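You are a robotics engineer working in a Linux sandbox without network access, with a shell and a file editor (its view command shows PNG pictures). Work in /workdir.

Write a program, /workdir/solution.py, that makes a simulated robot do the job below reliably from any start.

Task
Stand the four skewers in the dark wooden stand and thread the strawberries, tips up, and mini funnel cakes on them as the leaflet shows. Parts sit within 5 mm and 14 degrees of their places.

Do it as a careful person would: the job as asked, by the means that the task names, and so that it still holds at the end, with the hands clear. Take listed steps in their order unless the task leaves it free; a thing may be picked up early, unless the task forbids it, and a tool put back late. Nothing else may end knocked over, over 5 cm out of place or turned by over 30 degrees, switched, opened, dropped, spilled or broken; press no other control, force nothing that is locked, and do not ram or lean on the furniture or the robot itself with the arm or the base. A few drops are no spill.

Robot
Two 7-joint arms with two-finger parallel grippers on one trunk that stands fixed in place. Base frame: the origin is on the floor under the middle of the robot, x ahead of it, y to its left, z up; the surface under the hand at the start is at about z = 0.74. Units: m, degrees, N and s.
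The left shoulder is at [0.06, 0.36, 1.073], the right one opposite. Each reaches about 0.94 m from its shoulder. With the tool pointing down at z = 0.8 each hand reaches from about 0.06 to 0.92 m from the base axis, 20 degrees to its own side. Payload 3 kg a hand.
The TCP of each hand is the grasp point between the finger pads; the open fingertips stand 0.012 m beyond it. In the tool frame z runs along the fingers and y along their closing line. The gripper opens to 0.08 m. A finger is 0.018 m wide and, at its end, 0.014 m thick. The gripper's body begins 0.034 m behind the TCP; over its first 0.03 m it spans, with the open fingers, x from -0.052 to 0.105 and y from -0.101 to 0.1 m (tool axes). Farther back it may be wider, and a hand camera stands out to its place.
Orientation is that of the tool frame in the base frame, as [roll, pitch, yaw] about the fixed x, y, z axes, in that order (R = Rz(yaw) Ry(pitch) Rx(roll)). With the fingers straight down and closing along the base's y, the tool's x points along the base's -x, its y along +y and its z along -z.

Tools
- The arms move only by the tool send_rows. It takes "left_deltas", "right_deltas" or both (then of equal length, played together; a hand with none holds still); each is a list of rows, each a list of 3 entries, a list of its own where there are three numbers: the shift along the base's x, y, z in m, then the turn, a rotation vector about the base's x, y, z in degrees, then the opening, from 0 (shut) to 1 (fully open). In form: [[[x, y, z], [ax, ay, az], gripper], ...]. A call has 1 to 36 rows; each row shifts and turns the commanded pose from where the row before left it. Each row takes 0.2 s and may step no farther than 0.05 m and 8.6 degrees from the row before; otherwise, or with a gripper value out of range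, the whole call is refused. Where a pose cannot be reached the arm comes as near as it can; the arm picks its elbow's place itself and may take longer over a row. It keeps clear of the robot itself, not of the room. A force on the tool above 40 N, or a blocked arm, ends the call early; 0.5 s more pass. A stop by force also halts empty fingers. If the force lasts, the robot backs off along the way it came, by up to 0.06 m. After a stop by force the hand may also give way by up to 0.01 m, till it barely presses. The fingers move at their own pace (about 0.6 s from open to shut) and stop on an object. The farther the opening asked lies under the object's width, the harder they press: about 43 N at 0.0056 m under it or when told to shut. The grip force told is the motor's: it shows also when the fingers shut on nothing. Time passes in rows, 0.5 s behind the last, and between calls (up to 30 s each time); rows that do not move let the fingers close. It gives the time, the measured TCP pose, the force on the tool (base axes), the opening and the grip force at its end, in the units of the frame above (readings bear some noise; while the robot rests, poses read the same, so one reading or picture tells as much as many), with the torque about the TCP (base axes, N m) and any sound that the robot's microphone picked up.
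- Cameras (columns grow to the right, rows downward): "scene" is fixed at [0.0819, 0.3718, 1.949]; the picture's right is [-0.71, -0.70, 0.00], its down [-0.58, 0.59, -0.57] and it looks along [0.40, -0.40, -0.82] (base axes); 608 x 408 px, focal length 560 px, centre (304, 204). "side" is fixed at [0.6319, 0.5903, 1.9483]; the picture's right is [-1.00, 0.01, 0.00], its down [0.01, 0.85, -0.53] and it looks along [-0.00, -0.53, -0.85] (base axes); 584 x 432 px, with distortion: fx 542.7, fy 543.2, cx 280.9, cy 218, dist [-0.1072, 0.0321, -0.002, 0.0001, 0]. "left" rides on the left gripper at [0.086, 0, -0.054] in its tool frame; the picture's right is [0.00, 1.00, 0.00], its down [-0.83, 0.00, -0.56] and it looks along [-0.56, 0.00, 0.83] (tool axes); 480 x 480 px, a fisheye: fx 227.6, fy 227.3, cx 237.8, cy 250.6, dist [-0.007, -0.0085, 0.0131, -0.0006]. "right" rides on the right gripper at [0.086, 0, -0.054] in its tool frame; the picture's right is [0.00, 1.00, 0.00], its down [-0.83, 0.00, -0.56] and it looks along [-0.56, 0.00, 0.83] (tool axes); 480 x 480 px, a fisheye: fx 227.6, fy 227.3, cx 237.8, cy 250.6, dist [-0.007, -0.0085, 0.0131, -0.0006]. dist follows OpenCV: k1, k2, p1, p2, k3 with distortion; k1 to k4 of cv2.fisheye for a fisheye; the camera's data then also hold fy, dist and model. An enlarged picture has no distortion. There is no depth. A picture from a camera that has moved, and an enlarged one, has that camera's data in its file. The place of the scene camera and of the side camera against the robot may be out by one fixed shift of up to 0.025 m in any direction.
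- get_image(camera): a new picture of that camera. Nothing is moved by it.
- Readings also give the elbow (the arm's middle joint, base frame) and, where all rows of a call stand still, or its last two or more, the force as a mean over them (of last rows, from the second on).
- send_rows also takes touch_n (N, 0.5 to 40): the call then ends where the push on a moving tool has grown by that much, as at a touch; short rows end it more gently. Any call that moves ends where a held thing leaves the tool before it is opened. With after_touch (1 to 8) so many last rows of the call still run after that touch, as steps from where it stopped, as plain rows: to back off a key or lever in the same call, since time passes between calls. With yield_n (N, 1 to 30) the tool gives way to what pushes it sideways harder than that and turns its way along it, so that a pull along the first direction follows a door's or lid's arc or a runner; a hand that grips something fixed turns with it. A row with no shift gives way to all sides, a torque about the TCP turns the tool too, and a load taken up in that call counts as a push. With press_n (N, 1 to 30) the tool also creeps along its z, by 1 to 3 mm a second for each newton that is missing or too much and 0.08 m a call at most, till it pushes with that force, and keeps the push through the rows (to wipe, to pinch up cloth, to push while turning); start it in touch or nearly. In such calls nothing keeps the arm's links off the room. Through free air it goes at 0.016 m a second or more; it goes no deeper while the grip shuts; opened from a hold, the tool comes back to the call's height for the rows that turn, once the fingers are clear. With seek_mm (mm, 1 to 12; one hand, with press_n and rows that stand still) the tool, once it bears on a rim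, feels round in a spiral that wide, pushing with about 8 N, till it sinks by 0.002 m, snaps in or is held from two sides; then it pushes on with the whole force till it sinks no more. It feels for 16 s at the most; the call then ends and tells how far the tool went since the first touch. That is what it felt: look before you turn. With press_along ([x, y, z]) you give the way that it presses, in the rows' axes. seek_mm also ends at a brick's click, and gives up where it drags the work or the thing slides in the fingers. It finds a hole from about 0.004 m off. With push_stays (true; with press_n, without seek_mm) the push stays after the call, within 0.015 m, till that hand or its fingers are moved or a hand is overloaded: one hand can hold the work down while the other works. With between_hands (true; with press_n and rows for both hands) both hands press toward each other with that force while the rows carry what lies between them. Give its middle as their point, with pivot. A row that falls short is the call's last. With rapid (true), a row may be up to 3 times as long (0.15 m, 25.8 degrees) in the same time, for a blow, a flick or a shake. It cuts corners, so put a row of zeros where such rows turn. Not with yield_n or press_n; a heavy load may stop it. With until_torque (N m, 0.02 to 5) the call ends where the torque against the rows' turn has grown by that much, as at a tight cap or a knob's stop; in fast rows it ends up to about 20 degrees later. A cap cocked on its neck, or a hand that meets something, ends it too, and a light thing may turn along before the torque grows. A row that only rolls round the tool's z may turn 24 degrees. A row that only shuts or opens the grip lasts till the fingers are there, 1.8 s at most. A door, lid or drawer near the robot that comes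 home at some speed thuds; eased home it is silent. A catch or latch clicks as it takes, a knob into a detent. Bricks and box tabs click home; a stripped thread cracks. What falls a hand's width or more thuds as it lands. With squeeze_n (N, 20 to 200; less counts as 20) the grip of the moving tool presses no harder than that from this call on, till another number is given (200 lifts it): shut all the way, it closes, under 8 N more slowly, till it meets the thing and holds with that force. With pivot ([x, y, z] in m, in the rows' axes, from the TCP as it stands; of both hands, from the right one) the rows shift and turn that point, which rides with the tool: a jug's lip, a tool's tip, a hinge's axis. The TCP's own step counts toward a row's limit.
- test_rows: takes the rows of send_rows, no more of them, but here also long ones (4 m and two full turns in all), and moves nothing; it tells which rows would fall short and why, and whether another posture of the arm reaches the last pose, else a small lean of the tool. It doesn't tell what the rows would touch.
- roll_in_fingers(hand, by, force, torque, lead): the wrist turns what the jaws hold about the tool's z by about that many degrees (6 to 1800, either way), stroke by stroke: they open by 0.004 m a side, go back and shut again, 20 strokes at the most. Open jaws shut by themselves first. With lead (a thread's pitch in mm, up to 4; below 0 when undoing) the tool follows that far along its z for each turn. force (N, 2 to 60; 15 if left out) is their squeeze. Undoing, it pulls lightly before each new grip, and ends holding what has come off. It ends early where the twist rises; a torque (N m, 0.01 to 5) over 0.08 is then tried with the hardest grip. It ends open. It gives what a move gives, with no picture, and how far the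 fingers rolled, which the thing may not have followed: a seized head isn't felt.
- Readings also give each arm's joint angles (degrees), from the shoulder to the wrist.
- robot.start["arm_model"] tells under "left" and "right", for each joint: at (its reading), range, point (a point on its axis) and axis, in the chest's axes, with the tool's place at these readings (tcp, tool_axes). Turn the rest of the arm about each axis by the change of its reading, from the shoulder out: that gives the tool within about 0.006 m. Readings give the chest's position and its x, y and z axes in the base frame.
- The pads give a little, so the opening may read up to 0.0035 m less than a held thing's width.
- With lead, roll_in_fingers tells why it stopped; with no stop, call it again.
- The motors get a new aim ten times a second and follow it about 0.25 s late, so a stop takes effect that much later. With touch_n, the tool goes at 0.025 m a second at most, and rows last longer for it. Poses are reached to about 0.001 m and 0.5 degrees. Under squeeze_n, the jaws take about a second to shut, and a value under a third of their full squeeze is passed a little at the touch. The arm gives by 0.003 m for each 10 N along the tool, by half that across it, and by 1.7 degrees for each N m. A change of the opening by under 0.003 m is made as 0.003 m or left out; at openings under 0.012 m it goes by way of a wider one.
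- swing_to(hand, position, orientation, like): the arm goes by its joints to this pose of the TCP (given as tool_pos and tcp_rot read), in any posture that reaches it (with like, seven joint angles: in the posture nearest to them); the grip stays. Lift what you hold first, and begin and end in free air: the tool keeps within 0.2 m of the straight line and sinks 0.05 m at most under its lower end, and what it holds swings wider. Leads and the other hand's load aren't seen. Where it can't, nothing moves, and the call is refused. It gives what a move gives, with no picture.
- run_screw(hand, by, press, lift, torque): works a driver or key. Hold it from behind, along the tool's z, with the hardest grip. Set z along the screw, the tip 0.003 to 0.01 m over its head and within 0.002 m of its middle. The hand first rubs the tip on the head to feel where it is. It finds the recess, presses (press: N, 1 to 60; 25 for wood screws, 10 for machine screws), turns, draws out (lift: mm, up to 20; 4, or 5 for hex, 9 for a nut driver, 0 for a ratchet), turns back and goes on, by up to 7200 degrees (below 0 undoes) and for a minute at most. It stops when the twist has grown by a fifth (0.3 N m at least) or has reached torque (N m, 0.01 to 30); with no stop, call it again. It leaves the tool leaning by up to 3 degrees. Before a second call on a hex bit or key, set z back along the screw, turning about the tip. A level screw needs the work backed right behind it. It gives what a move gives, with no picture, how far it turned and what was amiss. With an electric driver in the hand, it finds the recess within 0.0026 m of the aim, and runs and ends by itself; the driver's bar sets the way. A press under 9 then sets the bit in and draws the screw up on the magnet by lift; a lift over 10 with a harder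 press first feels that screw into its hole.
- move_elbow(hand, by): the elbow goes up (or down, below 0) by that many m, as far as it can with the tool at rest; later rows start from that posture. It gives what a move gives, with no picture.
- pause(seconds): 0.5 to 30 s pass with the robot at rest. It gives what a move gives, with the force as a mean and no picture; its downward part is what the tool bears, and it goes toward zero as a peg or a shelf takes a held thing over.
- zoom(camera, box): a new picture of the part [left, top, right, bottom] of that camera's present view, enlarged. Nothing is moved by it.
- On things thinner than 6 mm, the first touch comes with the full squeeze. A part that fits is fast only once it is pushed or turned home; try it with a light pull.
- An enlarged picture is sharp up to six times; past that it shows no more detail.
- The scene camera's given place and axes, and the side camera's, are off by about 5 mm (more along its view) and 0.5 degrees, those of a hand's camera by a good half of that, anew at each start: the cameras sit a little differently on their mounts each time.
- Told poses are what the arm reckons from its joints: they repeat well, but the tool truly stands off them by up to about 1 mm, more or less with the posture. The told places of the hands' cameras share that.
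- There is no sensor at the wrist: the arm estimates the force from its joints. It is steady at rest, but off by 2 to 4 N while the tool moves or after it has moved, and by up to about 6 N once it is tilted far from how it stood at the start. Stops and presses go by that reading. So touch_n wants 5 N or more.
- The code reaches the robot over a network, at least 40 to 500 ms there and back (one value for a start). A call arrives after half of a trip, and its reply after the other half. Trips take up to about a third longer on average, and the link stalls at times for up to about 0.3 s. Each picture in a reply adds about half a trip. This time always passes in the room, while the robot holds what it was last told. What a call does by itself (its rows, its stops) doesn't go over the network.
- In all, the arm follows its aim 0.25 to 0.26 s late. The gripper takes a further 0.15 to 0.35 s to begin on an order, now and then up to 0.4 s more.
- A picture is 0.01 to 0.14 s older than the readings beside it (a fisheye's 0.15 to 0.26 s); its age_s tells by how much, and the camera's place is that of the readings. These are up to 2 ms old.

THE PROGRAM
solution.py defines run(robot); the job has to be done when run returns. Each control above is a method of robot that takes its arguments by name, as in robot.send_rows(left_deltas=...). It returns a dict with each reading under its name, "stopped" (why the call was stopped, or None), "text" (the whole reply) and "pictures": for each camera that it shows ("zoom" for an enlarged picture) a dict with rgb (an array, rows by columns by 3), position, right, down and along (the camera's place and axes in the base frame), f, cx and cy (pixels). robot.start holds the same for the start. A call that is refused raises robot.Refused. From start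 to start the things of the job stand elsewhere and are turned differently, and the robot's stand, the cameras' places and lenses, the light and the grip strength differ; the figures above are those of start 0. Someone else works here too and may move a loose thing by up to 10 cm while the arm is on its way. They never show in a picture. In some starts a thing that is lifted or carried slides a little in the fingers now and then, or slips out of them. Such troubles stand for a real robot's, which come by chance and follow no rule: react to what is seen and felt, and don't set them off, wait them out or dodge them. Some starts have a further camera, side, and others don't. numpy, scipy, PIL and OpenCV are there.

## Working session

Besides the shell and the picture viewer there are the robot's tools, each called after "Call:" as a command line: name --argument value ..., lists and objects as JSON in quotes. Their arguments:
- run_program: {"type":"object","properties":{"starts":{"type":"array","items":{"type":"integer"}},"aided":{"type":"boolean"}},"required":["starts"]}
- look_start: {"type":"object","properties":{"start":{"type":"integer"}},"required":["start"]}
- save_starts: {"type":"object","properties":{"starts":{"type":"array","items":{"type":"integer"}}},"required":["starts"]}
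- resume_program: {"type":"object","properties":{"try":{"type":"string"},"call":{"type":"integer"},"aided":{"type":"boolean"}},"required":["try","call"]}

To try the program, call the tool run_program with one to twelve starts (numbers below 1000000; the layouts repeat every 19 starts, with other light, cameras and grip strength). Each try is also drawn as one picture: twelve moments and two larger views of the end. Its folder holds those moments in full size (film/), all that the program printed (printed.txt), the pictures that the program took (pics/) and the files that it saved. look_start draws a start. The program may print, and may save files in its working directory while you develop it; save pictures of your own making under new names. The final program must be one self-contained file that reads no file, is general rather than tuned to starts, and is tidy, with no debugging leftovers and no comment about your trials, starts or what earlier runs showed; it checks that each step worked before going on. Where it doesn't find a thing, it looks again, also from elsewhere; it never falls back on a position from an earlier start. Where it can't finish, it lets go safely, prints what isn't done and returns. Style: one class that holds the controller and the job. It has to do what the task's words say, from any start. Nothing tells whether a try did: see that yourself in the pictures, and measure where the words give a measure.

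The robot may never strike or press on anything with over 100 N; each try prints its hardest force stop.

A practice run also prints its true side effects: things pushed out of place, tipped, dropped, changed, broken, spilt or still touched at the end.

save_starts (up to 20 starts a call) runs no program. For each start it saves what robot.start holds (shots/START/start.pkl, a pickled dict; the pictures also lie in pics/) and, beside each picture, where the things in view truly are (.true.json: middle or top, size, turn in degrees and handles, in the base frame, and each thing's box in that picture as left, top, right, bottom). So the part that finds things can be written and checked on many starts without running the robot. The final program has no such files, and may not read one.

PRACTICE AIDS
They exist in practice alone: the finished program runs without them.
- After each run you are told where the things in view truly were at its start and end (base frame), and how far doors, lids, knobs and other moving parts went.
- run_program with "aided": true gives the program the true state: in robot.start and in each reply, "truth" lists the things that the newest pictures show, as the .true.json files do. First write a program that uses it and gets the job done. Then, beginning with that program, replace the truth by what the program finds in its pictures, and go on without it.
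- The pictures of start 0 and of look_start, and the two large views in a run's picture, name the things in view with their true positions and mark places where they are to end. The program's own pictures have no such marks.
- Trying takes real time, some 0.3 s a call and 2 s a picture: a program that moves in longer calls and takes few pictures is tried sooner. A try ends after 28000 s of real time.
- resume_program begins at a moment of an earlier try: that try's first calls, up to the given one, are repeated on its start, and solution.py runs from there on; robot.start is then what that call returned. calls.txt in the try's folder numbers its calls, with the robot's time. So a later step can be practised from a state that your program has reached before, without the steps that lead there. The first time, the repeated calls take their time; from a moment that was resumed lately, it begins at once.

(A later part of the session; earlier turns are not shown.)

```bash
cd /workdir; ls; cat mk.sh; wc -l src/*.py; cat dev/hook.py
```

```text
__pycache__
dev
mk.sh
pics
runs
shots
solution.py
src
start0
tmp
#!/bin/bash
cd /workdir; cat src/*.py > solution.py; [ "$1" = final ] || cat dev/hook.py $1 >> solution.py; python3 -m py_compile solution.py
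  291 src/a_head.py
  178 src/b_find.py
  176 src/b_plan.py
  747 src/c_job.py
 1392 total


# ===== development logging =====
import time as _time, pickle as _pickle, traceback as _tb, builtins as _b
np.set_printoptions(precision=1,suppress=True,linewidth=200)
_LOG=open('log.txt','w'); _S=Record(job=None,n=0,keep=[],tag='',truth=None,t0=_time.time())
def L(*a): _b.print('%6.1f'%(_S.job.reading['t'] if _S.job else 0),*a,file=_LOG,flush=True)
def print(*a): L('PRINT',*a)
def _d(t):
    if t is None: return 'None'
    return f"{t.kind}{t.at*1000} ax{np.degrees(t.axis)} g{t.girth:.3f} m{t.match:.2f}"
def _true(t):
    T=[x for x in _S.truth or [] if t.kind in x['name']]
    if not T: return ''
    x=min(T,key=lambda x:np.linalg.norm(x['centre']-middle(t))); return f" err{(middle(t)-x['centre'])*1000} tilt {x['tilt']}"
class _Robot:
    def __init__(s,r): s.r=r; s.start=r.start; s.Refused=r.Refused
    def __getattr__(s,n):
        f=getattr(s.r,n)
        def g(**k):
            o=f(**k)
            if o.get('truth'): _S.truth=o['truth']
            x=[l for l in o['text'].split('\n') if l and not l.startswith(('t:','left_','right_','chest','right joints','left joints','stopped'))] if n!='zoom' else []
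            if n!='zoom' and any(2.6<o.get(h+'_grip_force',0) and o[h+'_grip_width']>0.02 for h in ('left','right')): L('   !HARD',n,[(o[h+'_grip_force'],o[h+'_grip_width']) for h in ('left','right')])
            if o.get('stopped') or x: L('   !',n,o.get('stopped'),x)
            return o
        return g
_mv=make_view
def make_view(picture,*a):
    v=_mv(picture,*a); _S.n+=1; v.id=_S.n
    _S.keep.append(dict(id=v.id,tag=_S.tag,args=[np.array(x) for x in a],truth=_S.truth,pic={k:(cv2.imencode('.jpg',x,[1,95,cv2.IMWRITE_JPEG_SAMPLING_FACTOR,cv2.IMWRITE_JPEG_SAMPLING_FACTOR_444])[1] if k=='rgb' else x) for k,x in picture.items()},fits=[]))
    v.rec=_S.keep[-1]; return v
_fit=fit; _Q=[0]
def fit(guess,views,*a,**k):
    r=_fit(guess,views,*a,**k)
    if not views: return r
    if views[0].close: _S.hf.append((r,views[0]))
    elif not (a and a[0][0]==7) and not _Q[0]:
        for v in views: v.rec['fits'].append((dict(vars(guess)),dict(vars(r)),a,k,[w.id for w in views]))
        L('    fit',[v.id for v in views],_d(r),'moved',(middle(r)-middle(guess))*1000,_true(r))
    return r
_sp=SkewerJob.spot
def _spot(s,*a):
    _Q[0]=1; r=_sp(s,*a); _Q[0]=0; return r
SkewerJob.spot=_spot
_sh=SkewerJob.see_held
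def _see(s,h,*a,**k):
    old=h.held; _S.hf=[]
    try: return _sh(s,h,*a,**k)
    finally:
        v=_S.hf[0][1]; r=h.held if h.held is not old else max((x[0] for x in _S.hf),key=lambda x:x.match)
        G,W=out_of_tool(old,v.tcp,v.tool),out_of_tool(r,v.tcp,v.tool); W.match=r.match
        v.rec['fits'].append((dict(vars(G)),dict(vars(W)),(),dict(pivot=0),[v.id]))
        L('  held',v.id,_d(r),'first %.2f'%_S.hf[0][0].match,'d',(middle(r)-middle(old))*1000,'gf',s.reading[h.name+'_grip_force'],'w',s.opening(h),_true(W))
SkewerJob.see_held=_see
def _wrap(name,after=None,before=None):
    f=getattr(SkewerJob,name)
    def g(s,*a,**k):
        old=_S.tag
        if before: _S.tag=name; L(name,before(s,*a,**k))
        r=f(s,*a,**k); _S.tag=old
        if after: L('  '+name,after(s,r,*a,**k))
        return r
    setattr(SkewerJob,name,g)
def _p(h,o): l,y,_=lean_and_yaw(h,o.place,o.axes); return f"{o.place*1000} yaw {y:.0f} lean {l[:2]} c{o.cost:.1f}"
_wrap('survey',lambda s,r,*a:' '.join('%s%.0f,%.0f:%.2f'%(t.kind[0],*t.at[:2]*1000,t.match) for t in s.loose)+f" holes {s.holes.mean(0)*1000} {[h.offset*1000 for h in s.hands]}",lambda s,*a:'')
_wrap('bring',None,lambda s,*a:f"========== {a} real {_time.time()-_S.t0:.0f}")
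_wrap('measure',None,lambda s,t:_d(t))
_wrap('plan',lambda s,r,*a:f"{r.grasp.hand.name} {r.grasp.key} {_p(r.grasp.hand,r.grasp)} -> {'stand' if r.direct else 'spot tilt %.0f'%angle(r.end.axis,UP)} {_p(r.grasp.hand,r.end)} j {np.array(s.reading[r.grasp.hand.name+'_joint angles']).round()}")
_wrap('confirm',lambda s,r,*a:'OK',lambda s,*a:'')
for _n in ('pick','set_down','stand_skewer','thread','let_go','empty'): _wrap(_n,None,lambda s,*a,**k:'')
_sw=SkewerJob.set_width; _W=[]
def _set_width(s,h,*w,**k):
    old=h.width; r=_sw(s,h,*w,**k); _W.append('%.1f/%.1f:%.1f'%(w[-1]*1000,s.opening(h)*1000,r) if w[-1]!=old else '%.1f'%r); return r
SkewerJob.set_width=_set_width
_wrap('grip',lambda s,r,*a:f"{len(_W)} "+' '.join(_W[-14:]),lambda s,h,k:(_W.clear(),s.pose(h)[0]*1000,s.reading[h.name+'_force'])[1:])
_mvv=SkewerJob.move
def _move(s,h,wp,*a,**k):
    try: return _mvv(s,h,wp,*a,**k)
    except Trouble as e:
        L('MOVEFAIL',h.name,wp[-1][0]*1000,lean_and_yaw(h,*wp[-1]),'at',h.aim[0]*1000,lean_and_yaw(h,*h.aim),s.reading[h.name+'_joint angles'] if h.name+'_joint angles' in s.reading else '',s.reading[h.name+'_force'],s.reading['text'][-700:].replace('\n',' ; ')); raise
SkewerJob.move=_move
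def run(robot):
    try:
        _S.job=SkewerJob(_Robot(robot)); _S.job.run()
    except BaseException: L('CRASH',_tb.format_exc()); _b.print('crash')
    L('end real',_time.time()-_S.t0)
    _pickle.dump(_S.keep,open('views.pkl','wb'))
```

```bash
cd /workdir; cat src/a_head.py
```

```text
"""Stand four skewers in their stand and thread strawberries and funnel cakes on them.

Lengths are in metres and angles in degrees unless a name or comment says otherwise.
"""
from itertools import product
from types import SimpleNamespace as Record

import cv2
import numpy as np
from scipy.ndimage import gaussian_filter1d, uniform_filter1d
from scipy.spatial.transform import Rotation

MM = 0.001
UP = np.array([0.0, 0.0, 1.0])

# The leaflet: what goes on the four skewers, lowest layer first.
LAYERS = (("berry", "cake", "cake", "berry"),
          ("cake", "berry", "berry", "cake"),
          ("berry", "cake", "cake", "berry"))

# Heights of the work place and sizes of the parts.
TABLE, BOARD, STAND = 0.740, 0.752, 0.786
HOLE_PITCH = 0.075
FOOT, COLLAR_TOP = 0.024, 0.036
LENGTH = {"berry": 0.034, "cake": 0.016, "skewer": 0.132}
# Each part is made of convex bodies of revolution: (height, radius) in mm.
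SHAPE = {
    "berry": [[(0, 16.3), (5, 18), (9, 18.3), (14, 17.6), (20, 16.1), (26, 13.4), (34, 8.7)]],
    "cake": [[(0, 20.5), (2, 23.5), (5, 25), (8, 25.2), (12, 24.6), (16, 19)]],
    "skewer": [[(36, 3), (120, 3), (132, 1.2)], [(24, 13.5), (36, 13.5)]],
    "holder": [[(0, 13), (24, 13)]],
    "hole": [[(0, 3.2)]],
}

# Where the fingers take a part (height on its axis), and how wide they come to it.
STANDING_GRASP = {"berry": 0.0138, "cake": 0.0138, "skewer": 0.104}
LYING_GRASPS = {"berry": (0.02,), "cake": (0.008,), "skewer": (0.054, 0.064, 0.074, 0.084)}
# A lying part may also be taken by its ends, a skewer by its collar's faces; the TCP then stays so many mm above.
ENDWISE_GRASP = {"berry": (0.017, (6, 8, 10, 12)), "skewer": (0.03, (18, 19))}
OPEN_WIDTH = {"berry": 0.05, "cake": 0.064, "skewer": 0.028}
# Soft food is felt for with ever narrower openings: the first one, the last one, and the force (N) that holds it.
FEEL = {"berry": (0.0385, 0.031, 0.45), "cake": (0.0535, 0.047, 0.9)}
FIRST_TOUCH = 0.22
# The fingers travel by whole millimetres, and squeeze on if they meet a thing before they have passed the opening
# asked. So on food they are asked for this much more than where they are to land.
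SHORT_OF = 0.00025
FINGER_STIFFNESS = 3500  # N/m
# How much a place has to look like a part, and the share of a held part's outline that has to lie on edges.
LEAST_LIKENESS = {"berry": 0.25, "cake": 0.12, "skewer": 0.35}
SURE = 0.3  # a skewer that is less like a standing one may be something else
HELD_MATCH = {"berry": 0.55, "cake": 0.35, "skewer": 0.4}

# The arms: shoulder, middle of the wrist's roll, resting place and its joint angles, how far the hand may go over
# to the other side, and where the survey pictures are taken.
ARMS = {"right": ((0.06, -0.36, 1.073), 45, (0.42, -0.44, 1.08), [-13, -32, 0, 149, 0, 64, -13], 0.32, (-0.5, -0.3, -0.1)),
        "left": ((0.06, 0.36, 1.073), -45, (0.38, 0.55, 1.08), [-31, -32, 0, 149, 0, 64, -31], 0.22, (0.4, 0.2, 0.0))}
MEETING = np.array([0.5, 0.0, 1.0])  # where the left hand passes a skewer to the right one
FULL_WIDTH = 0.08
DOWN = np.diag([-1.0, 1.0, -1.0])
# The hand without its fingers, as cross-sections (z, x from, x to, y from, y to), with the air each piece needs.
HAND = (([(-0.034, -0.024, 0.024, -0.102, 0.102), (-0.05, -0.032, 0.032, -0.102, 0.102),
          (-0.1, -0.032, 0.032, -0.102, 0.102)], 0.004),
        ([(-0.04, -0.052, -0.02, -0.022, 0.022), (-0.1, -0.052, -0.02, -0.022, 0.022)], 0.005),
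        ([(-0.038, 0.066, 0.105, -0.022, 0.022), (-0.06, 0.03, 0.105, -0.022, 0.022),
          (-0.1, 0.03, 0.105, -0.022, 0.022)], 0.005),
        ([(-0.1, -0.05, 0.05, -0.05, 0.05), (-0.27, -0.09, 0.09, -0.09, 0.09)], 0.01))
# The forearm as balls of one radius: how far each lies along the wrist's hinge, and back toward the elbow.
FOREARM = np.array([(-0.02, 0), (0.035, 0), (0.085, 0), (0.085, 0.07), (0.06, 0.14), (0, 0.2), (0, 0.28)])
FOREARM_RADIUS = 0.066
# Sideways margins round obstacles, and what it costs a plan to have no more than that.
MARGINS, MARGIN_COSTS = (0.002, 0.004, 0.008, 0.014, 0.022), np.array([np.inf, 6.0, 2.5, 1.0, 0.3, 0.0])

# The hand camera's nominal mount and the middle of an open finger pad, in the tool frame.
MOUNT_AT = np.array([0.0862, 0.0, -0.0545])
MOUNT_AXES = np.array([[0, 1, 0], [-0.82688, 0, -0.56237], [-0.56237, 0, 0.82688]]).T
PAD_MIDDLE = np.array([-0.0016, 0.046, 0.0035])

# The grid of the maps seen from above.
CELL = 0.002
GRID = np.dstack(np.meshgrid(np.arange(0.34, 0.96, CELL), np.arange(-0.8, 0.68, CELL), indexing="ij"))


def unit(v):
    v = np.asarray(v, float)
    return v / (np.linalg.norm(v, axis=-1, keepdims=True) + 1e-12)


def turn(vector):
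    return Rotation.from_rotvec(vector, degrees=True).as_matrix()


def angle(a, b):
    return np.degrees(np.arccos(np.clip(unit(a) @ unit(b), -1, 1)))


def frame(axis):
    """Axes whose third is the given one."""
    x = unit(np.cross([0, 1, 0] if abs(axis[1]) < 0.9 else UP, axis))
    return np.array([x, np.cross(axis, x), axis]).T


def lathe(profile, n=40):
    a = np.linspace(0, 2 * np.pi, n, endpoint=False)
    return np.vstack([np.c_[r * np.cos(a), r * np.sin(a), np.full(n, h)] for h, r in profile]) * MM


def part(kind, at, axis=UP, girth=1.0):
    """A part with the middle of its lower end at `at`; girth scales its radius."""
    return Record(kind=kind, at=np.array(at, float), axis=unit(axis), girth=girth, match=0.0)


def centred(kind, centre, axis):
    return part(kind, centre - unit(axis) * LENGTH[kind] / 2, axis)


def along(thing, height):
    return thing.at + thing.axis * height


def middle(thing):
    return along(thing, LENGTH.get(thing.kind, 0) / 2)


def lies(thing):
    return 50 < angle(thing.axis, UP) < 150


def fallen(thing):
    return thing.kind == "skewer" and lies(thing)


def bodies(thing, shape=None):
    scale = [thing.girth, thing.girth, 1]
    return [thing.at + lathe(p) * scale @ frame(thing.axis).T for p in shape or SHAPE[thing.kind]]


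def fingers(width):
    """The tips and shanks of both fingers, in the form of HAND."""
    tip, shank = ((0.012, 0, 0.015), (-0.006, 0, 0.015)), ((-0.005, 0.006, 0.015), (-0.034, 0, 0.04))
    return [([(z, -0.0095, 0.0095, side * (width / 2 + inner), side * (width / 2 + outer))
              for z, inner, outer in rows], air) for side in (-1, 1) for rows, air in ((tip, 0.0012), (shank, 0.003))]


def corners(sections):
    return np.array([(x, y, s[0]) for s in sections for x in s[1:3] for y in s[3:5]])


def project(view, points):
    d = (points - view.at) @ view.axes
    return d[..., :2] / np.maximum(d[..., 2:], 1e-3) * view.f + view.centre


def rays(view, pixels):
    d = (np.asarray(pixels) - view.centre) / view.f
    return np.concatenate([d, np.ones(d.shape[:-1] + (1,))], axis=-1) @ view.axes.T


def sample(image, pixels, outside=0):
    p = np.asarray(pixels, np.float32)
    return cv2.remap(image, p[..., 0], p[..., 1], cv2.INTER_LINEAR, borderValue=(outside,) * 4)


def blur(image, sigma):
    return cv2.GaussianBlur(image.astype(np.float32), (0, 0), sigma)


def disc(radius):
    n = int(round(radius))
    return cv2.getStructuringElement(cv2.MORPH_ELLIPSE, (2 * n + 1, 2 * n + 1))


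def hide(mask, view, points, margin=0):
    """Clear what a convex body covers in a view's mask."""
    hull = cv2.convexHull(np.clip(project(view, points), -5000, 5000).round().astype(np.int32))
    cv2.fillConvexPoly(mask, hull, 0)
    if margin:
        cv2.polylines(mask, [hull], True, 0, 2 * margin)


def make_view(picture, shift, offset, white, width):
    """A hand camera's enlarged picture: brightness, redness, yellowness, true place and free pixels."""
    log = np.log(blur(picture["rgb"], 0.7) + 5)
    image = np.dstack([np.log(np.exp(log).mean(2)), -np.diff(log, axis=2) - white]).astype(np.float32)
    axes = Rotation.from_matrix(np.array([picture["right"], picture["down"], picture["along"]]).T).as_matrix()
    tool = axes @ MOUNT_AXES.T
    told = np.array(picture["position"]) - shift
    view = Record(image=image, rgb=picture["rgb"], at=told + tool @ offset, axes=axes, f=picture["f"],
                  centre=np.array([picture["cx"], picture["cy"]]) - 0.5, tcp=told - tool @ MOUNT_AT, tool=tool,
                  free=np.ones(image.shape[:2], np.uint8), close=False)
    for sections, _ in fingers(width) + [(HAND[0][0][:2], 0)]:
        hide(view.free, view, view.tcp + corners(sections) @ tool.T, 1 + int(view.f / 200))
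    return view


def outline(view, points, count):
    """Evenly spaced points of a convex body's outline: in space, in the picture, and their normals there."""
    pixels = project(view, points)
    i = cv2.convexHull(pixels.astype(np.float32), returnPoints=False)[:, 0]
    j = np.roll(i, -1)
    side = pixels[j] - pixels[i]
    length = np.linalg.norm(side, axis=1)
    start = np.r_[0, np.cumsum(length)]
    wanted = (np.arange(count) + 0.5) / count * start[-1]
    k = np.searchsorted(start, wanted) - 1
    space = points[i[k]] + ((wanted - start[k]) / length[k])[:, None] * (points[j[k]] - points[i[k]])
    at = project(view, space)
    normal = unit(side[k][:, ::-1] * [1, -1])
    normal *= np.sign(((at - pixels[i].mean(0)) * normal).sum(1))[:, None]
    return space, at, normal


def find_edges(view, at, normal, scale, reach, kind):
    """How far outside the given outline points (mm) the part's edge lies, and how clear it is (0 to 1)."""
    step, pad = 0.15, 16
    n = int(reach / step) + pad
    s = np.arange(-n, n + 1) * step
    across = normal[:, ::-1] * [1, -1]
    spread = (-1.5, -0.75, 0, 0.75, 1.5) if kind == "skewer" else (-0.4, 0, 0.4)
    line = np.mean([sample(view.image, at[:, None] + (normal[:, None] * s[:, None] + across[:, None] * d)
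                           * scale[:, None, None]) for d in spread], axis=0)
    line[..., 1] = np.minimum(line[..., 1], 0.85)
    sigma = max(1.0, 0.7 / (scale.mean() * step))
    fall = -gaussian_filter1d(line, sigma, axis=1, order=1) * sigma * 2.5

    def beyond(values):
        return np.roll(uniform_filter1d(values, 10, axis=1), -9, axis=1)

    if kind == "hole":
        clear = -fall[..., 0] / 0.3
    elif kind == "berry":
        clear = fall[..., 1] * np.clip((0.85 - beyond(line[..., 1])) / 0.3, 0.1, 1) / 0.15
        if view.close:
            clear = np.maximum(clear, np.minimum(np.linalg.norm(fall, axis=2) / 0.15, 1) * (beyond(line[..., 1]) < 0.6))
    elif kind == "cake":
        size = np.linalg.norm(fall, axis=2)
        warm = np.clip(np.roll(beyond(line[..., 2]), 18, axis=1) / 0.3, 0, 1)
        clear = np.minimum(size, 0.25) * np.clip(1 - beyond(size) / (size + 1e-3), 0, 1) * warm / 0.12
    else:
        clear = np.linalg.norm(fall, axis=2) / 0.06
    clear, s = np.maximum(clear[:, pad:-pad], 0), s[pad:-pad]
    liked = np.sqrt(clear) * np.exp(-0.5 * (s / reach) ** 2)
    liked[:, 1:-1] *= (clear[:, 1:-1] >= clear[:, 2:]) & (clear[:, 1:-1] >= clear[:, :-2])
    k, row = liked[:, 1:-1].argmax(1) + 1, np.arange(len(at))
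    a, b, c = clear[row, k - 1], clear[row, k], clear[row, k + 1]
    offset = s[k] + step * np.clip(0.5 * (a - c) / np.minimum(a - 2 * b + c, -1e-9), -0.5, 0.5)
    return offset, np.minimum(b, 1) * (liked[row, k] > 0)


def fit(guess, views, reaches=(5, 3, 2, 1.5, 1), shift=10.0, lean=30.0, girth=0.02, shape=None, pivot=None):
    """Fit a part's outlines to the edges in the views.

    shift (mm, one value or one a base axis), lean (about the point `pivot` up its axis) and girth tell how
    far the guess may be out. The result's match is the share of the outline that lies on edges.
    """
    kind = guess.kind
    pivot = LENGTH.get(kind, 0) / 2 if pivot is None else pivot
    noise = {"cake": 0.7, "berry": 0.5}.get(kind, 0.2)
    prior = np.r_[np.ones(3) / shift, np.ones(2) / lean, 1 / girth] ** 2
    thing, moved = part(kind, guess.at, guess.axis, guess.girth), np.zeros(6)
    for reach in reaches:
        centre, tilts = along(thing, pivot), frame(thing.axis)[:, :2]
        solids, rows, offsets, clear = bodies(thing, shape), [], [], []
        for view in views:
            for k, solid in enumerate(solids):
                free = view.free.copy()
                for other in solids[:k]:
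                    hide(free, view, other, 3)
                space, at, normal = outline(view, solid, 24 if kind == "hole" else 60)
                seen = sample(free, at[None])[0] > 0
                if seen.any():
                    space, at, normal = space[seen], at[seen], normal[seen]
                    scale = view.f / ((space - view.at) @ view.axes[:, 2]) * MM
                    offset, weight = find_edges(view, at, normal, scale, reach, kind)
                    out = np.c_[normal, -((at - view.centre) * normal).sum(1) / view.f] @ view.axes.T
                    arm = (space - centre) / MM
                    radial = arm - np.outer(arm @ thing.axis, thing.axis)
                    rows.append(np.c_[out, np.radians(np.cross(arm, out) @ tilts), (radial * out).sum(1)])
                    offsets.append(offset)
                    clear.append(weight)
        if not rows:
            return thing
        rows, offsets, clear = np.vstack(rows), np.concatenate(offsets), np.concatenate(clear)
        change = np.zeros(6)
        for slack in np.geomspace(max(reach, noise), max(reach / 4, noise), 5):
            weight = 0.15 * clear / (1 + ((offsets - rows @ change) / slack) ** 2) ** 2 / noise ** 2
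            change = np.linalg.solve(rows.T * weight @ rows + np.diag(prior), rows.T * weight @ offsets - prior * moved)
        moved += change
        axis = turn(tilts @ change[3:5]) @ thing.axis
        thing = part(kind, centre + change[:3] * MM - axis * pivot, axis, thing.girth * (1 + change[5]))
        thing.match = np.mean(clear * np.exp(-0.5 * ((offsets - rows @ change) / (1.3 * noise)) ** 2))
    return thing
```

```bash
cd /workdir; cat src/b_find.py; cat src/b_plan.py
```

```text
def camera_offset(views):
    """Where a hand camera truly sits against its nominal mount, from the open pads; None if they aren't clear."""
    view, grey = views[0], blur(np.max([v.rgb.max(2) for v in views], axis=0), 0.8)
    sights = []
    for side in (-1, 1):
        u, v = project(view, view.tcp + view.tool @ (PAD_MIDDLE * [1, side, 1])).astype(int)
        left, top = max(u - 60, 0), max(v - 65, 0)
        crop = grey[top:v + 65, left:u + 60]
        # The pad's edge lies where the darkest pixels' brightness climbs fastest.
        levels = np.percentile(crop, np.arange(8, 16, 0.25))
        edge = levels[2 + (levels[4:] - levels[:-4]).argmax()]
        mask = cv2.morphologyEx(np.uint8(crop < edge), cv2.MORPH_OPEN, np.ones((5, 5)))
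        count, _, stats, centres = cv2.connectedComponentsWithStats(mask)
        if count < 2:
            return None
        k = 1 + stats[1:, cv2.CC_STAT_AREA].argmax()
        sights.append(rays(view, centres[k] + [left, top]) @ view.tool)
    depth = 2 * PAD_MIDDLE[1] / (sights[1][1] - sights[0][1])
    offset = PAD_MIDDLE * [1, 0, 1] - depth * np.mean(sights, axis=0) - MOUNT_AT
    level = depth * np.linalg.norm((sights[1] - sights[0])[[0, 2]])
    return offset if level < 0.0015 and np.linalg.norm(offset) < 0.016 else None


def cells(points):
    index = np.round((points[..., :2] - GRID[0, 0]) / CELL).astype(int)
    return np.clip(index[..., 0], 0, GRID.shape[0] - 1), np.clip(index[..., 1], 0, GRID.shape[1] - 1)


def overhead(views, z):
    """Brightness, redness, yellowness and roughness at height z, mostly from the steepest view of each cell."""
    points = np.dstack([GRID, np.full(GRID.shape[:2], z)])
    total, weights = 0, 1e-9
    for view in views:
        pixels = project(view, points)
        bright = view.image[..., 0]
        size = 0.002 * view.f / (view.at[2] - np.mean(z))
        rough = np.abs(blur(bright, 0.3 * size) - blur(bright, 1.3 * size))
        weight = sample(view.free, pixels) * unit(view.at - points)[..., 2] ** 16
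        total = total + sample(blur(np.dstack([view.image, rough]), 0.3 * size), pixels) * weight[..., None]
        weights = weights + weight
    return (total / weights[..., None]).astype(np.float32)


def ring_mean(image, inner, outer, sector=None):
    """The mean of a map over a ring round each cell, or over one of the ring's eight sectors."""
    n = int(outer / CELL) + 1
    x, y = np.mgrid[-n:n + 1, -n:n + 1] * CELL
    radius = np.hypot(x, y)
    kernel = np.clip((outer - radius) / CELL + 0.5, 0, 1) * np.clip((radius - inner) / CELL + 0.5, 0, 1)
    if sector is not None:
        kernel *= np.maximum(np.cos(np.arctan2(y, x) - sector * np.pi / 4) - 0.8, 0)
    return cv2.filter2D(image.astype(np.float32), -1, kernel / kernel.sum())


def peaks(score, least, apart):
    """The places of a map's peaks, best first."""
    score, found = score.copy(), []
    while score.max() > least and len(found) < 16:
        place = GRID[np.unravel_index(score.argmax(), score.shape)]
        found.append((place, score.max()))
        score[np.linalg.norm(GRID - place, axis=2) < apart] = 0
    return found


def likeness(kind, views, level):
    """A map of how much each place looks like the middle of a berry, a cake or a standing skewer's collar."""
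    if kind == "skewer":
        top = overhead(views, level + COLLAR_TOP)
        pale = top[..., 0] - 1.5 * top[..., 2]
        steps = np.sort([ring_mean(pale, 0.008, 0.012, k) - ring_mean(pale, 0.015, 0.019, k) for k in range(8)], 0)
        wood = ring_mean((top[..., 2] > 0.25) & (top[..., 1] < 0.6), 0, 0.012) > 0.9
        return 3 * steps[1:4].mean(0) * wood
    top = overhead(views, level + (0.012 if kind == "berry" else 0.009))
    red, yellow, rough = top[..., 1], top[..., 2], top[..., 3]
    if kind == "berry":
        cloth = (red > 0.25) & (red < 1.2) & (yellow < 0.25)
        return ring_mean(np.clip((red - 0.5 * yellow - 0.35) / 0.7, 0, 1), 0, 0.018) - ring_mean(cloth, 0.026, 0.036)
    crust = np.clip((rough - 0.015) / 0.04, 0, 1) * (yellow > 0.4) * (red < 0.8)
    crust *= np.clip((red - np.median(red[yellow > 0.4]) + 0.02) / 0.1, 0.2, 1)
    filled = np.sort([ring_mean(crust, 0.008, 0.024, k) for k in range(8)], 0)
    return filled[:4].mean(0) * (1 - ring_mean(crust, 0.029, 0.035))


def slid(image, by):
    """A map that holds in each cell the value from so much farther on."""
    return cv2.warpAffine(image, np.float32([[1, 0, -by[1] / CELL], [0, 1, -by[0] / CELL]]), image.shape[1::-1])


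def line_mean(image, way, length):
    """The mean of a map over a line through each cell."""
    n = int(length / CELL / 2) + 1
    offsets = np.moveaxis(np.mgrid[-n:n + 1, -n:n + 1], 0, 2)
    kernel = np.clip(1 - np.abs(offsets @ [-way[1], way[0]]), 0, 1) * (np.abs(offsets @ way) < length / CELL / 2)
    return cv2.filter2D(image, -1, np.float32(kernel / kernel.sum()))


def lying_skewers(views, allowed):
    """Rough poses of lying skewers: a shaft and a collar across it, both paler or yellower than what is beside them."""
    z = BOARD + 0.011
    top = overhead(views, z)
    wood, tone = (top[..., 2] > 0.2) & (top[..., 1] < 0.6) & allowed, top[..., ::2].copy()

    def ridge(way, length, aside):
        line = line_mean(tone, way, length)
        return np.clip(np.minimum(line - slid(line, aside), line - slid(line, -aside)).max(2) / 0.11, 0, 1) * wood

    scores, ways = [], []
    for heading in range(0, 180, 4):
        way, across = turn([0, 0, heading])[:2, :2].T
        shaft = line_mean(ridge(way, 0.012, 0.006 * across), way, 0.08)
        bar = ridge(across, 0.006, 0.011 * way)
        rims = slid(bar, 0.009 * across), slid(bar, -0.009 * across)
        collar = np.sqrt(0.7 * np.minimum(*rims) + 0.3 * np.maximum(*rims))
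        for tipward in (way, -way):
            scores.append(slid(shaft, 0.019 * tipward) * slid(collar, -0.036 * tipward))
            ways.append(np.r_[tipward, 0])
    best, found = np.argmax(scores, axis=0), []
    for place, value in peaks(np.max(scores, axis=0), LEAST_LIKENESS["skewer"], 0.06):
        found.append(centred("skewer", np.r_[place, z], ways[best[cells(place)]]))
        found[-1].match = value
    return found


def fit_lying_skewer(rough, views):
    """Fit a skewer that lies or leans: first the height and slope of its line, then its place along that."""
    eye = min(views, key=lambda v: np.linalg.norm(v.at - middle(rough))).at
    ends = np.array([rough.at, along(rough, LENGTH["skewer"])])
    lines = []
    for rise in (-0.003, 0.016, 0.034):
        for climb in (-0.023, -0.008, 0.008, 0.026):
            foot, tip = ends + (eye - ends) * np.array([[rise - climb], [rise + climb]]) / (eye[2] - rough.at[2])
            lines.append(fit(centred("skewer", (foot + tip) / 2, tip - foot), views, (7, 5, 3, 2), girth=0.001))
    line = max(lines, key=lambda f: f.match)
    return max((fit(centred("skewer", middle(line) + slide * MM * axis, axis), views, (4, 3, 2, 1.5, 1), girth=0.001)
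                for axis in (line.axis, -line.axis) for slide in range(-16, 17, 4)), key=lambda f: f.match)


def find_board(views):
    """The board's middle, its half sizes and its axes (depth, length); None if it isn't seen."""
    wood = np.uint8(overhead(views, BOARD)[..., 2] > 0.3)
    count, labels, stats, _ = cv2.connectedComponentsWithStats(cv2.morphologyEx(wood, cv2.MORPH_OPEN, disc(1)))
    if count < 2 or stats[1:, cv2.CC_STAT_AREA].max() * CELL ** 2 < 0.08:
        return None
    cells = GRID[labels == 1 + stats[1:, cv2.CC_STAT_AREA].argmax()]
    ways = [turn([0, 0, yaw])[:2, :2] for yaw in np.arange(-20, 20, 0.25)]
    axes = min(ways, key=lambda w: np.ptp(np.percentile(cells[::5] @ w[:, 0], [1.5, 98.5])))
    local, limits = cells @ axes, np.zeros((2, 2))
    for k in (0, 1):
        strips = np.round(local[:, 1 - k] / 0.01)
        ends = np.array([[local[strips == s, k].min(), local[strips == s, k].max()] for s in np.unique(strips)])
        for side in (0, 1):
            end = ends[:, side]
            end = end[np.abs(end - (end.max() if side else end.min())) < 0.08]
            votes = np.abs(end[:, None] - end) < 0.003
            limits[k, side] = np.median(end[votes[votes.sum(1).argmax()]])
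    return Record(middle=axes @ limits.mean(1), half=np.diff(limits)[:, 0] / 2 + CELL / 2, axes=axes)


def outside(box, points):
    """How far points lie outside a box seen from above; below zero inside it."""
    return (np.abs((points[..., :2] - box.middle) @ box.axes) - box.half).max(-1)


def find_holes(views, board):
    """Four dark spots in a row on dark wood, from the robot's left to its right; None if there are none."""
    top = overhead(views, STAND)
    dark = (ring_mean(top[..., 0], 0.005, 0.009) - ring_mean(top[..., 0], 0, 0.0025)) * (outside(board, GRID) < 0)
    dark = cv2.dilate(np.clip(dark, 0, 0.3) * (ring_mean(top[..., 2] < 0.4, 0, 0.02) > 0.8), disc(1))
    best, holes = 0.08, None
    for yaw in np.arange(-15, 15.1, 1.0):
        steps = np.outer([1.5, 0.5, -0.5, -1.5], turn([0, 0, yaw])[:2, 1]) * HOLE_PITCH
        shifted = np.sort([np.roll(dark, -np.round(s / CELL).astype(int), (0, 1)) for s in steps], axis=0)
        score = blur(0.6 * shifted[0] + 0.4 * shifted.mean(0), 0.7)
        if score.max() > best:
            best, holes = score.max(), GRID[np.unravel_index(score.argmax(), score.shape)] + steps
    return None if holes is None else np.c_[holes, np.full(4, STAND)]


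def shell(width):
    """Points on the surface of the hand with its fingers so far apart, and the air that each needs below it."""
    points, airs = [], []
    for sections, air in fingers(width) + list(HAND):
        pitch = max(0.004, 1.5 * air)
        table = np.array(sections[::-1])
        levels = np.linspace(table[0, 0], table[-1, 0], 2 + int(np.ptp(table[:, 0]) / pitch))
        for z in levels:
            x0, x1, y0, y1 = (np.interp(z, table[:, 0], table[:, k]) for k in range(1, 5))
            face = np.dstack(np.meshgrid(np.linspace(x0, x1, 2 + int((x1 - x0) / pitch)),
                                         np.linspace(y0, y1, 2 + int(abs(y1 - y0) / pitch)), z))
            rim = np.ones(face.shape[:2], bool)
            rim[1:-1, 1:-1] = z == levels[-1]
            points.append(face[rim])
            airs.append(np.full(rim.sum(), air))
    return np.vstack(points).astype(np.float32), np.concatenate(airs).astype(np.float32)


def raise_to(heights, thing):
    """Enter a part in a height map."""
    for solid, profile in zip(bodies(thing), SHAPE[thing.kind]):
        rings = solid.reshape(len(profile), -1, 3)
        for pair in zip(rings, rings[1:]):
            points, covered = np.vstack(pair), np.zeros(heights.shape, np.uint8)
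            cv2.fillConvexPoly(covered, cv2.convexHull(np.int32(np.transpose(cells(points)[::-1]))), 1)
            np.maximum(heights, covered * np.float32(points[:, 2].max()), out=heights)


def room_costs(widened, places, axes, width):
    """What each pose of the hand costs for its nearness to things; infinite where it touches them."""
    points, air = shell(width)
    levels = np.zeros(len(places), int)
    for first in range(0, len(places), 100):
        some = slice(first, first + 100)
        world = points @ np.float32(axes[some]).transpose(0, 2, 1) + np.float32(places[some])[:, None]
        below = cells(world)
        levels[some] = sum((world[..., 2] - air > heights[below]).all(1) for heights in widened.hand)
    return MARGIN_COSTS[levels]


def lean_to(start, end):
    """The shortest turn from one direction to another, as a rotation vector."""
    return unit(np.cross(start, end) + [0, 1e-9, 0]) * angle(start, end)


def tool_axes(yaw, pitch=0.0):
    """The tool with a level closing line; a positive pitch raises its camera's side."""
    return turn([0, 0, yaw]) @ DOWN @ turn([0, pitch, 0])


def lean_and_yaw(hand, place, axes):
    """How the tool leans, its yaw counted within the wrist's range, and how far that is from the range's middle."""
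    lean = lean_to(-UP, axes[:, 2])
    level = turn(-lean) @ axes @ DOWN
    easy = heading_of(place - hand.shoulder) + hand.easy_roll
    strain = (heading_of(level[:, 0]) - easy + 180) % 360 - 180
    return lean, easy + strain, abs(strain)


def spare_reach(hand, place, pointing=-UP):
    """How much farther the arm could stretch with the tool at this place."""
    flange = place - 0.207 * pointing - hand.shoulder
    ahead = (flange * pointing).sum(-1)
    stretch = np.hypot(ahead, np.sqrt(np.maximum((flange ** 2).sum(-1) - ahead ** 2, 0)) - 0.088)
    return np.minimum(0.719 - stretch, hand.crossing + (flange + hand.shoulder)[..., 1] * np.sign(hand.shoulder[1]))


def dot(a, b):
    return (a * b).sum(-1, keepdims=True)


def posture(hand, places, axes):
    """The arm at these poses with its elbow up.

    Gives the balls of the forearm, the sines of the wrist's bend downward and sideways, and how far the
    wrist's roll is from the middle of its range.
    """
    pointing = axes[..., 2]
    wrist = flange = places - 0.207 * pointing - hand.shoulder
    forward = unit(flange * [1, 1, 0])
    for _ in range(6):
        natural = unit(np.cross(np.cross(wrist, UP), pointing))
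        across = forward - dot(forward, pointing) * pointing
        bend = dot(across, natural)
        out = unit(across + natural * np.maximum(0.1 - bend, 0))
        wrist = flange - 0.088 * out
        span = np.sqrt(dot(wrist, wrist))
        dip = np.arccos(np.minimum((span ** 2 + 0.0476) / (0.7856 * span), 1)) - np.arcsin(wrist[:, 2:] / span) + 0.211
        forward = unit(wrist * [1, 1, 0]) * np.cos(dip) - UP * np.sin(dip)
    hinge = np.cross(pointing, out)
    roll = np.degrees(np.arctan2(dot(axes[..., 0], hinge), -dot(axes[..., 0], out)))[:, 0]
    balls = (wrist + hand.shoulder)[:, None] + FOREARM @ np.stack([hinge, -forward], axis=1)
    return Record(balls=balls, bend=bend[:, 0], sideways=np.linalg.norm(across - bend * natural, axis=1),
                  strain=np.abs((roll - hand.easy_roll + 180) % 360 - 180))


def arm_costs(hand, widened, places, axes, steepest):
    """What each pose, with the way up from it, costs the arm; infinite where it can't be had."""
    arm = posture(hand, places, axes)
    tilt = np.degrees(np.arccos(np.clip(-axes[:, 2, 2], -1, 1)))
    spare = np.minimum(*(spare_reach(hand, p, axes[..., 2]) for p in (places, places * [1, 1, 0] + 0.99 * UP)))
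    clear = (arm.balls[..., 2] - FOREARM_RADIUS > widened.arm[cells(arm.balls)]).all(1)
    # A wrist that is nearly straight would flip over if it were bent sideways.
    steady = (arm.bend > 0.1) | (arm.bend > -0.25) & (arm.sideways < 0.12)
    able = clear & steady & (tilt < steepest) & (arm.strain < 148) & (spare > 0.012)
    costs = 0.015 * tilt + 1.2 * (arm.strain / 148) ** 4 + 60 * np.maximum(0.03 - spare, 0)
    return np.where(able, costs + 3 * np.maximum(0.25 - arm.bend, 0), np.inf)


def between(hand, start, end, step):
    """Poses in even steps from one pose to another, the wrist rolling within its range."""
    (lean0, yaw0, _), (lean1, yaw1, _) = lean_and_yaw(hand, *start), lean_and_yaw(hand, *end)
    turning = abs(yaw1 - yaw0) + np.linalg.norm(lean1 - lean0)
    count = int(max(np.linalg.norm(end[0] - start[0]) / step, turning / min(8, 250 * step + 1))) + 1
    return [(start[0] + s * (end[0] - start[0]), turn(lean0 + s * (lean1 - lean0)) @ tool_axes(yaw0 + s * (yaw1 - yaw0)))
            for s in np.arange(1, count + 1) / count]


def into_tool(thing, place, axes):
    return part(thing.kind, (thing.at - place) @ axes, thing.axis @ axes, thing.girth)


def out_of_tool(held, place, axes):
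    return part(held.kind, place + axes @ held.at, axes @ held.axis, held.girth)


def holds(thing):
    """The ways the fingers fit a part.

    Each is a height on its axis, the tool's axes, how far short of the axis the TCP may stay (mm), a cost
    and the tool's pitch.
    """
    kind, heading, upright = thing.kind, heading_of(thing.axis), turn(lean_to(UP, thing.axis))
    if not lies(thing):
        return [(STANDING_GRASP[kind], upright @ tool_axes(heading + spin, pitch), (0, 2, 4), 0.03 * abs(pitch), pitch)
                for pitch, spin in product(range(-180, 180, 10), range(0, 360, 10))]
    best, leeway, backs = (95, 25, range(0, 9, 2)) if kind == "skewer" else (0, 180, range(0, 11, 2))
    pitches = [pitch for pitch in range(-180, 180, 5) if abs(abs(pitch) - best) <= leeway]
    ways = [(height, upright @ tool_axes(heading + spin + roll, pitch), backs, 0.03 * abs(abs(pitch) - best), pitch)
            for height, pitch, spin, roll in product(LYING_GRASPS[kind], pitches, (0, 180), range(-14, 15, 7))]
    if kind in ENDWISE_GRASP:
        (height, backs), sloped = ENDWISE_GRASP[kind], turn(lean_to(thing.axis * [1, 1, 0], thing.axis))
        ways += [(height, sloped @ tool_axes(heading + spin, pitch), backs, 6, pitch)
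                 for pitch, spin in product(range(-48, 49, 8), (-90, 90))]
    return ways


def heading_of(way):
    return np.degrees(np.arctan2(way[1], way[0]))


def endwise(held):
    """Whether a held part's axis lies along the closing line."""
    return abs(held.axis[1]) > 0.7


def pitch_of(held):
    """The tool's pitch at which a held part stands upright."""
    return np.degrees(np.arctan2(held.axis[0], -held.axis[2]))


def ranked(hand, options, widened, kind, steepest=52, slanted=True):
    """The options whose hand poses are free and within the arm's range, cheapest first."""
    if not options:
        return []
    places, axes = np.array([o.place for o in options]), np.array([o.axes for o in options])
    costs = arm_costs(hand, widened, places, axes, steepest)
    able = np.isfinite(costs)
    drawn_back = places - 0.025 * slanted * axes[..., 2] + 0.003 * UP
    costs[able] += np.maximum(*(room_costs(widened, p[able], axes[able], OPEN_WIDTH[kind]) for p in (places, drawn_back)))
    for option, cost in zip(options, costs):
        option.cost += cost
    return sorted((o for o in options if np.isfinite(o.cost) and lean_and_yaw(hand, o.place, o.axes)[2] < 160),
                  key=lambda o: o.cost)
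```

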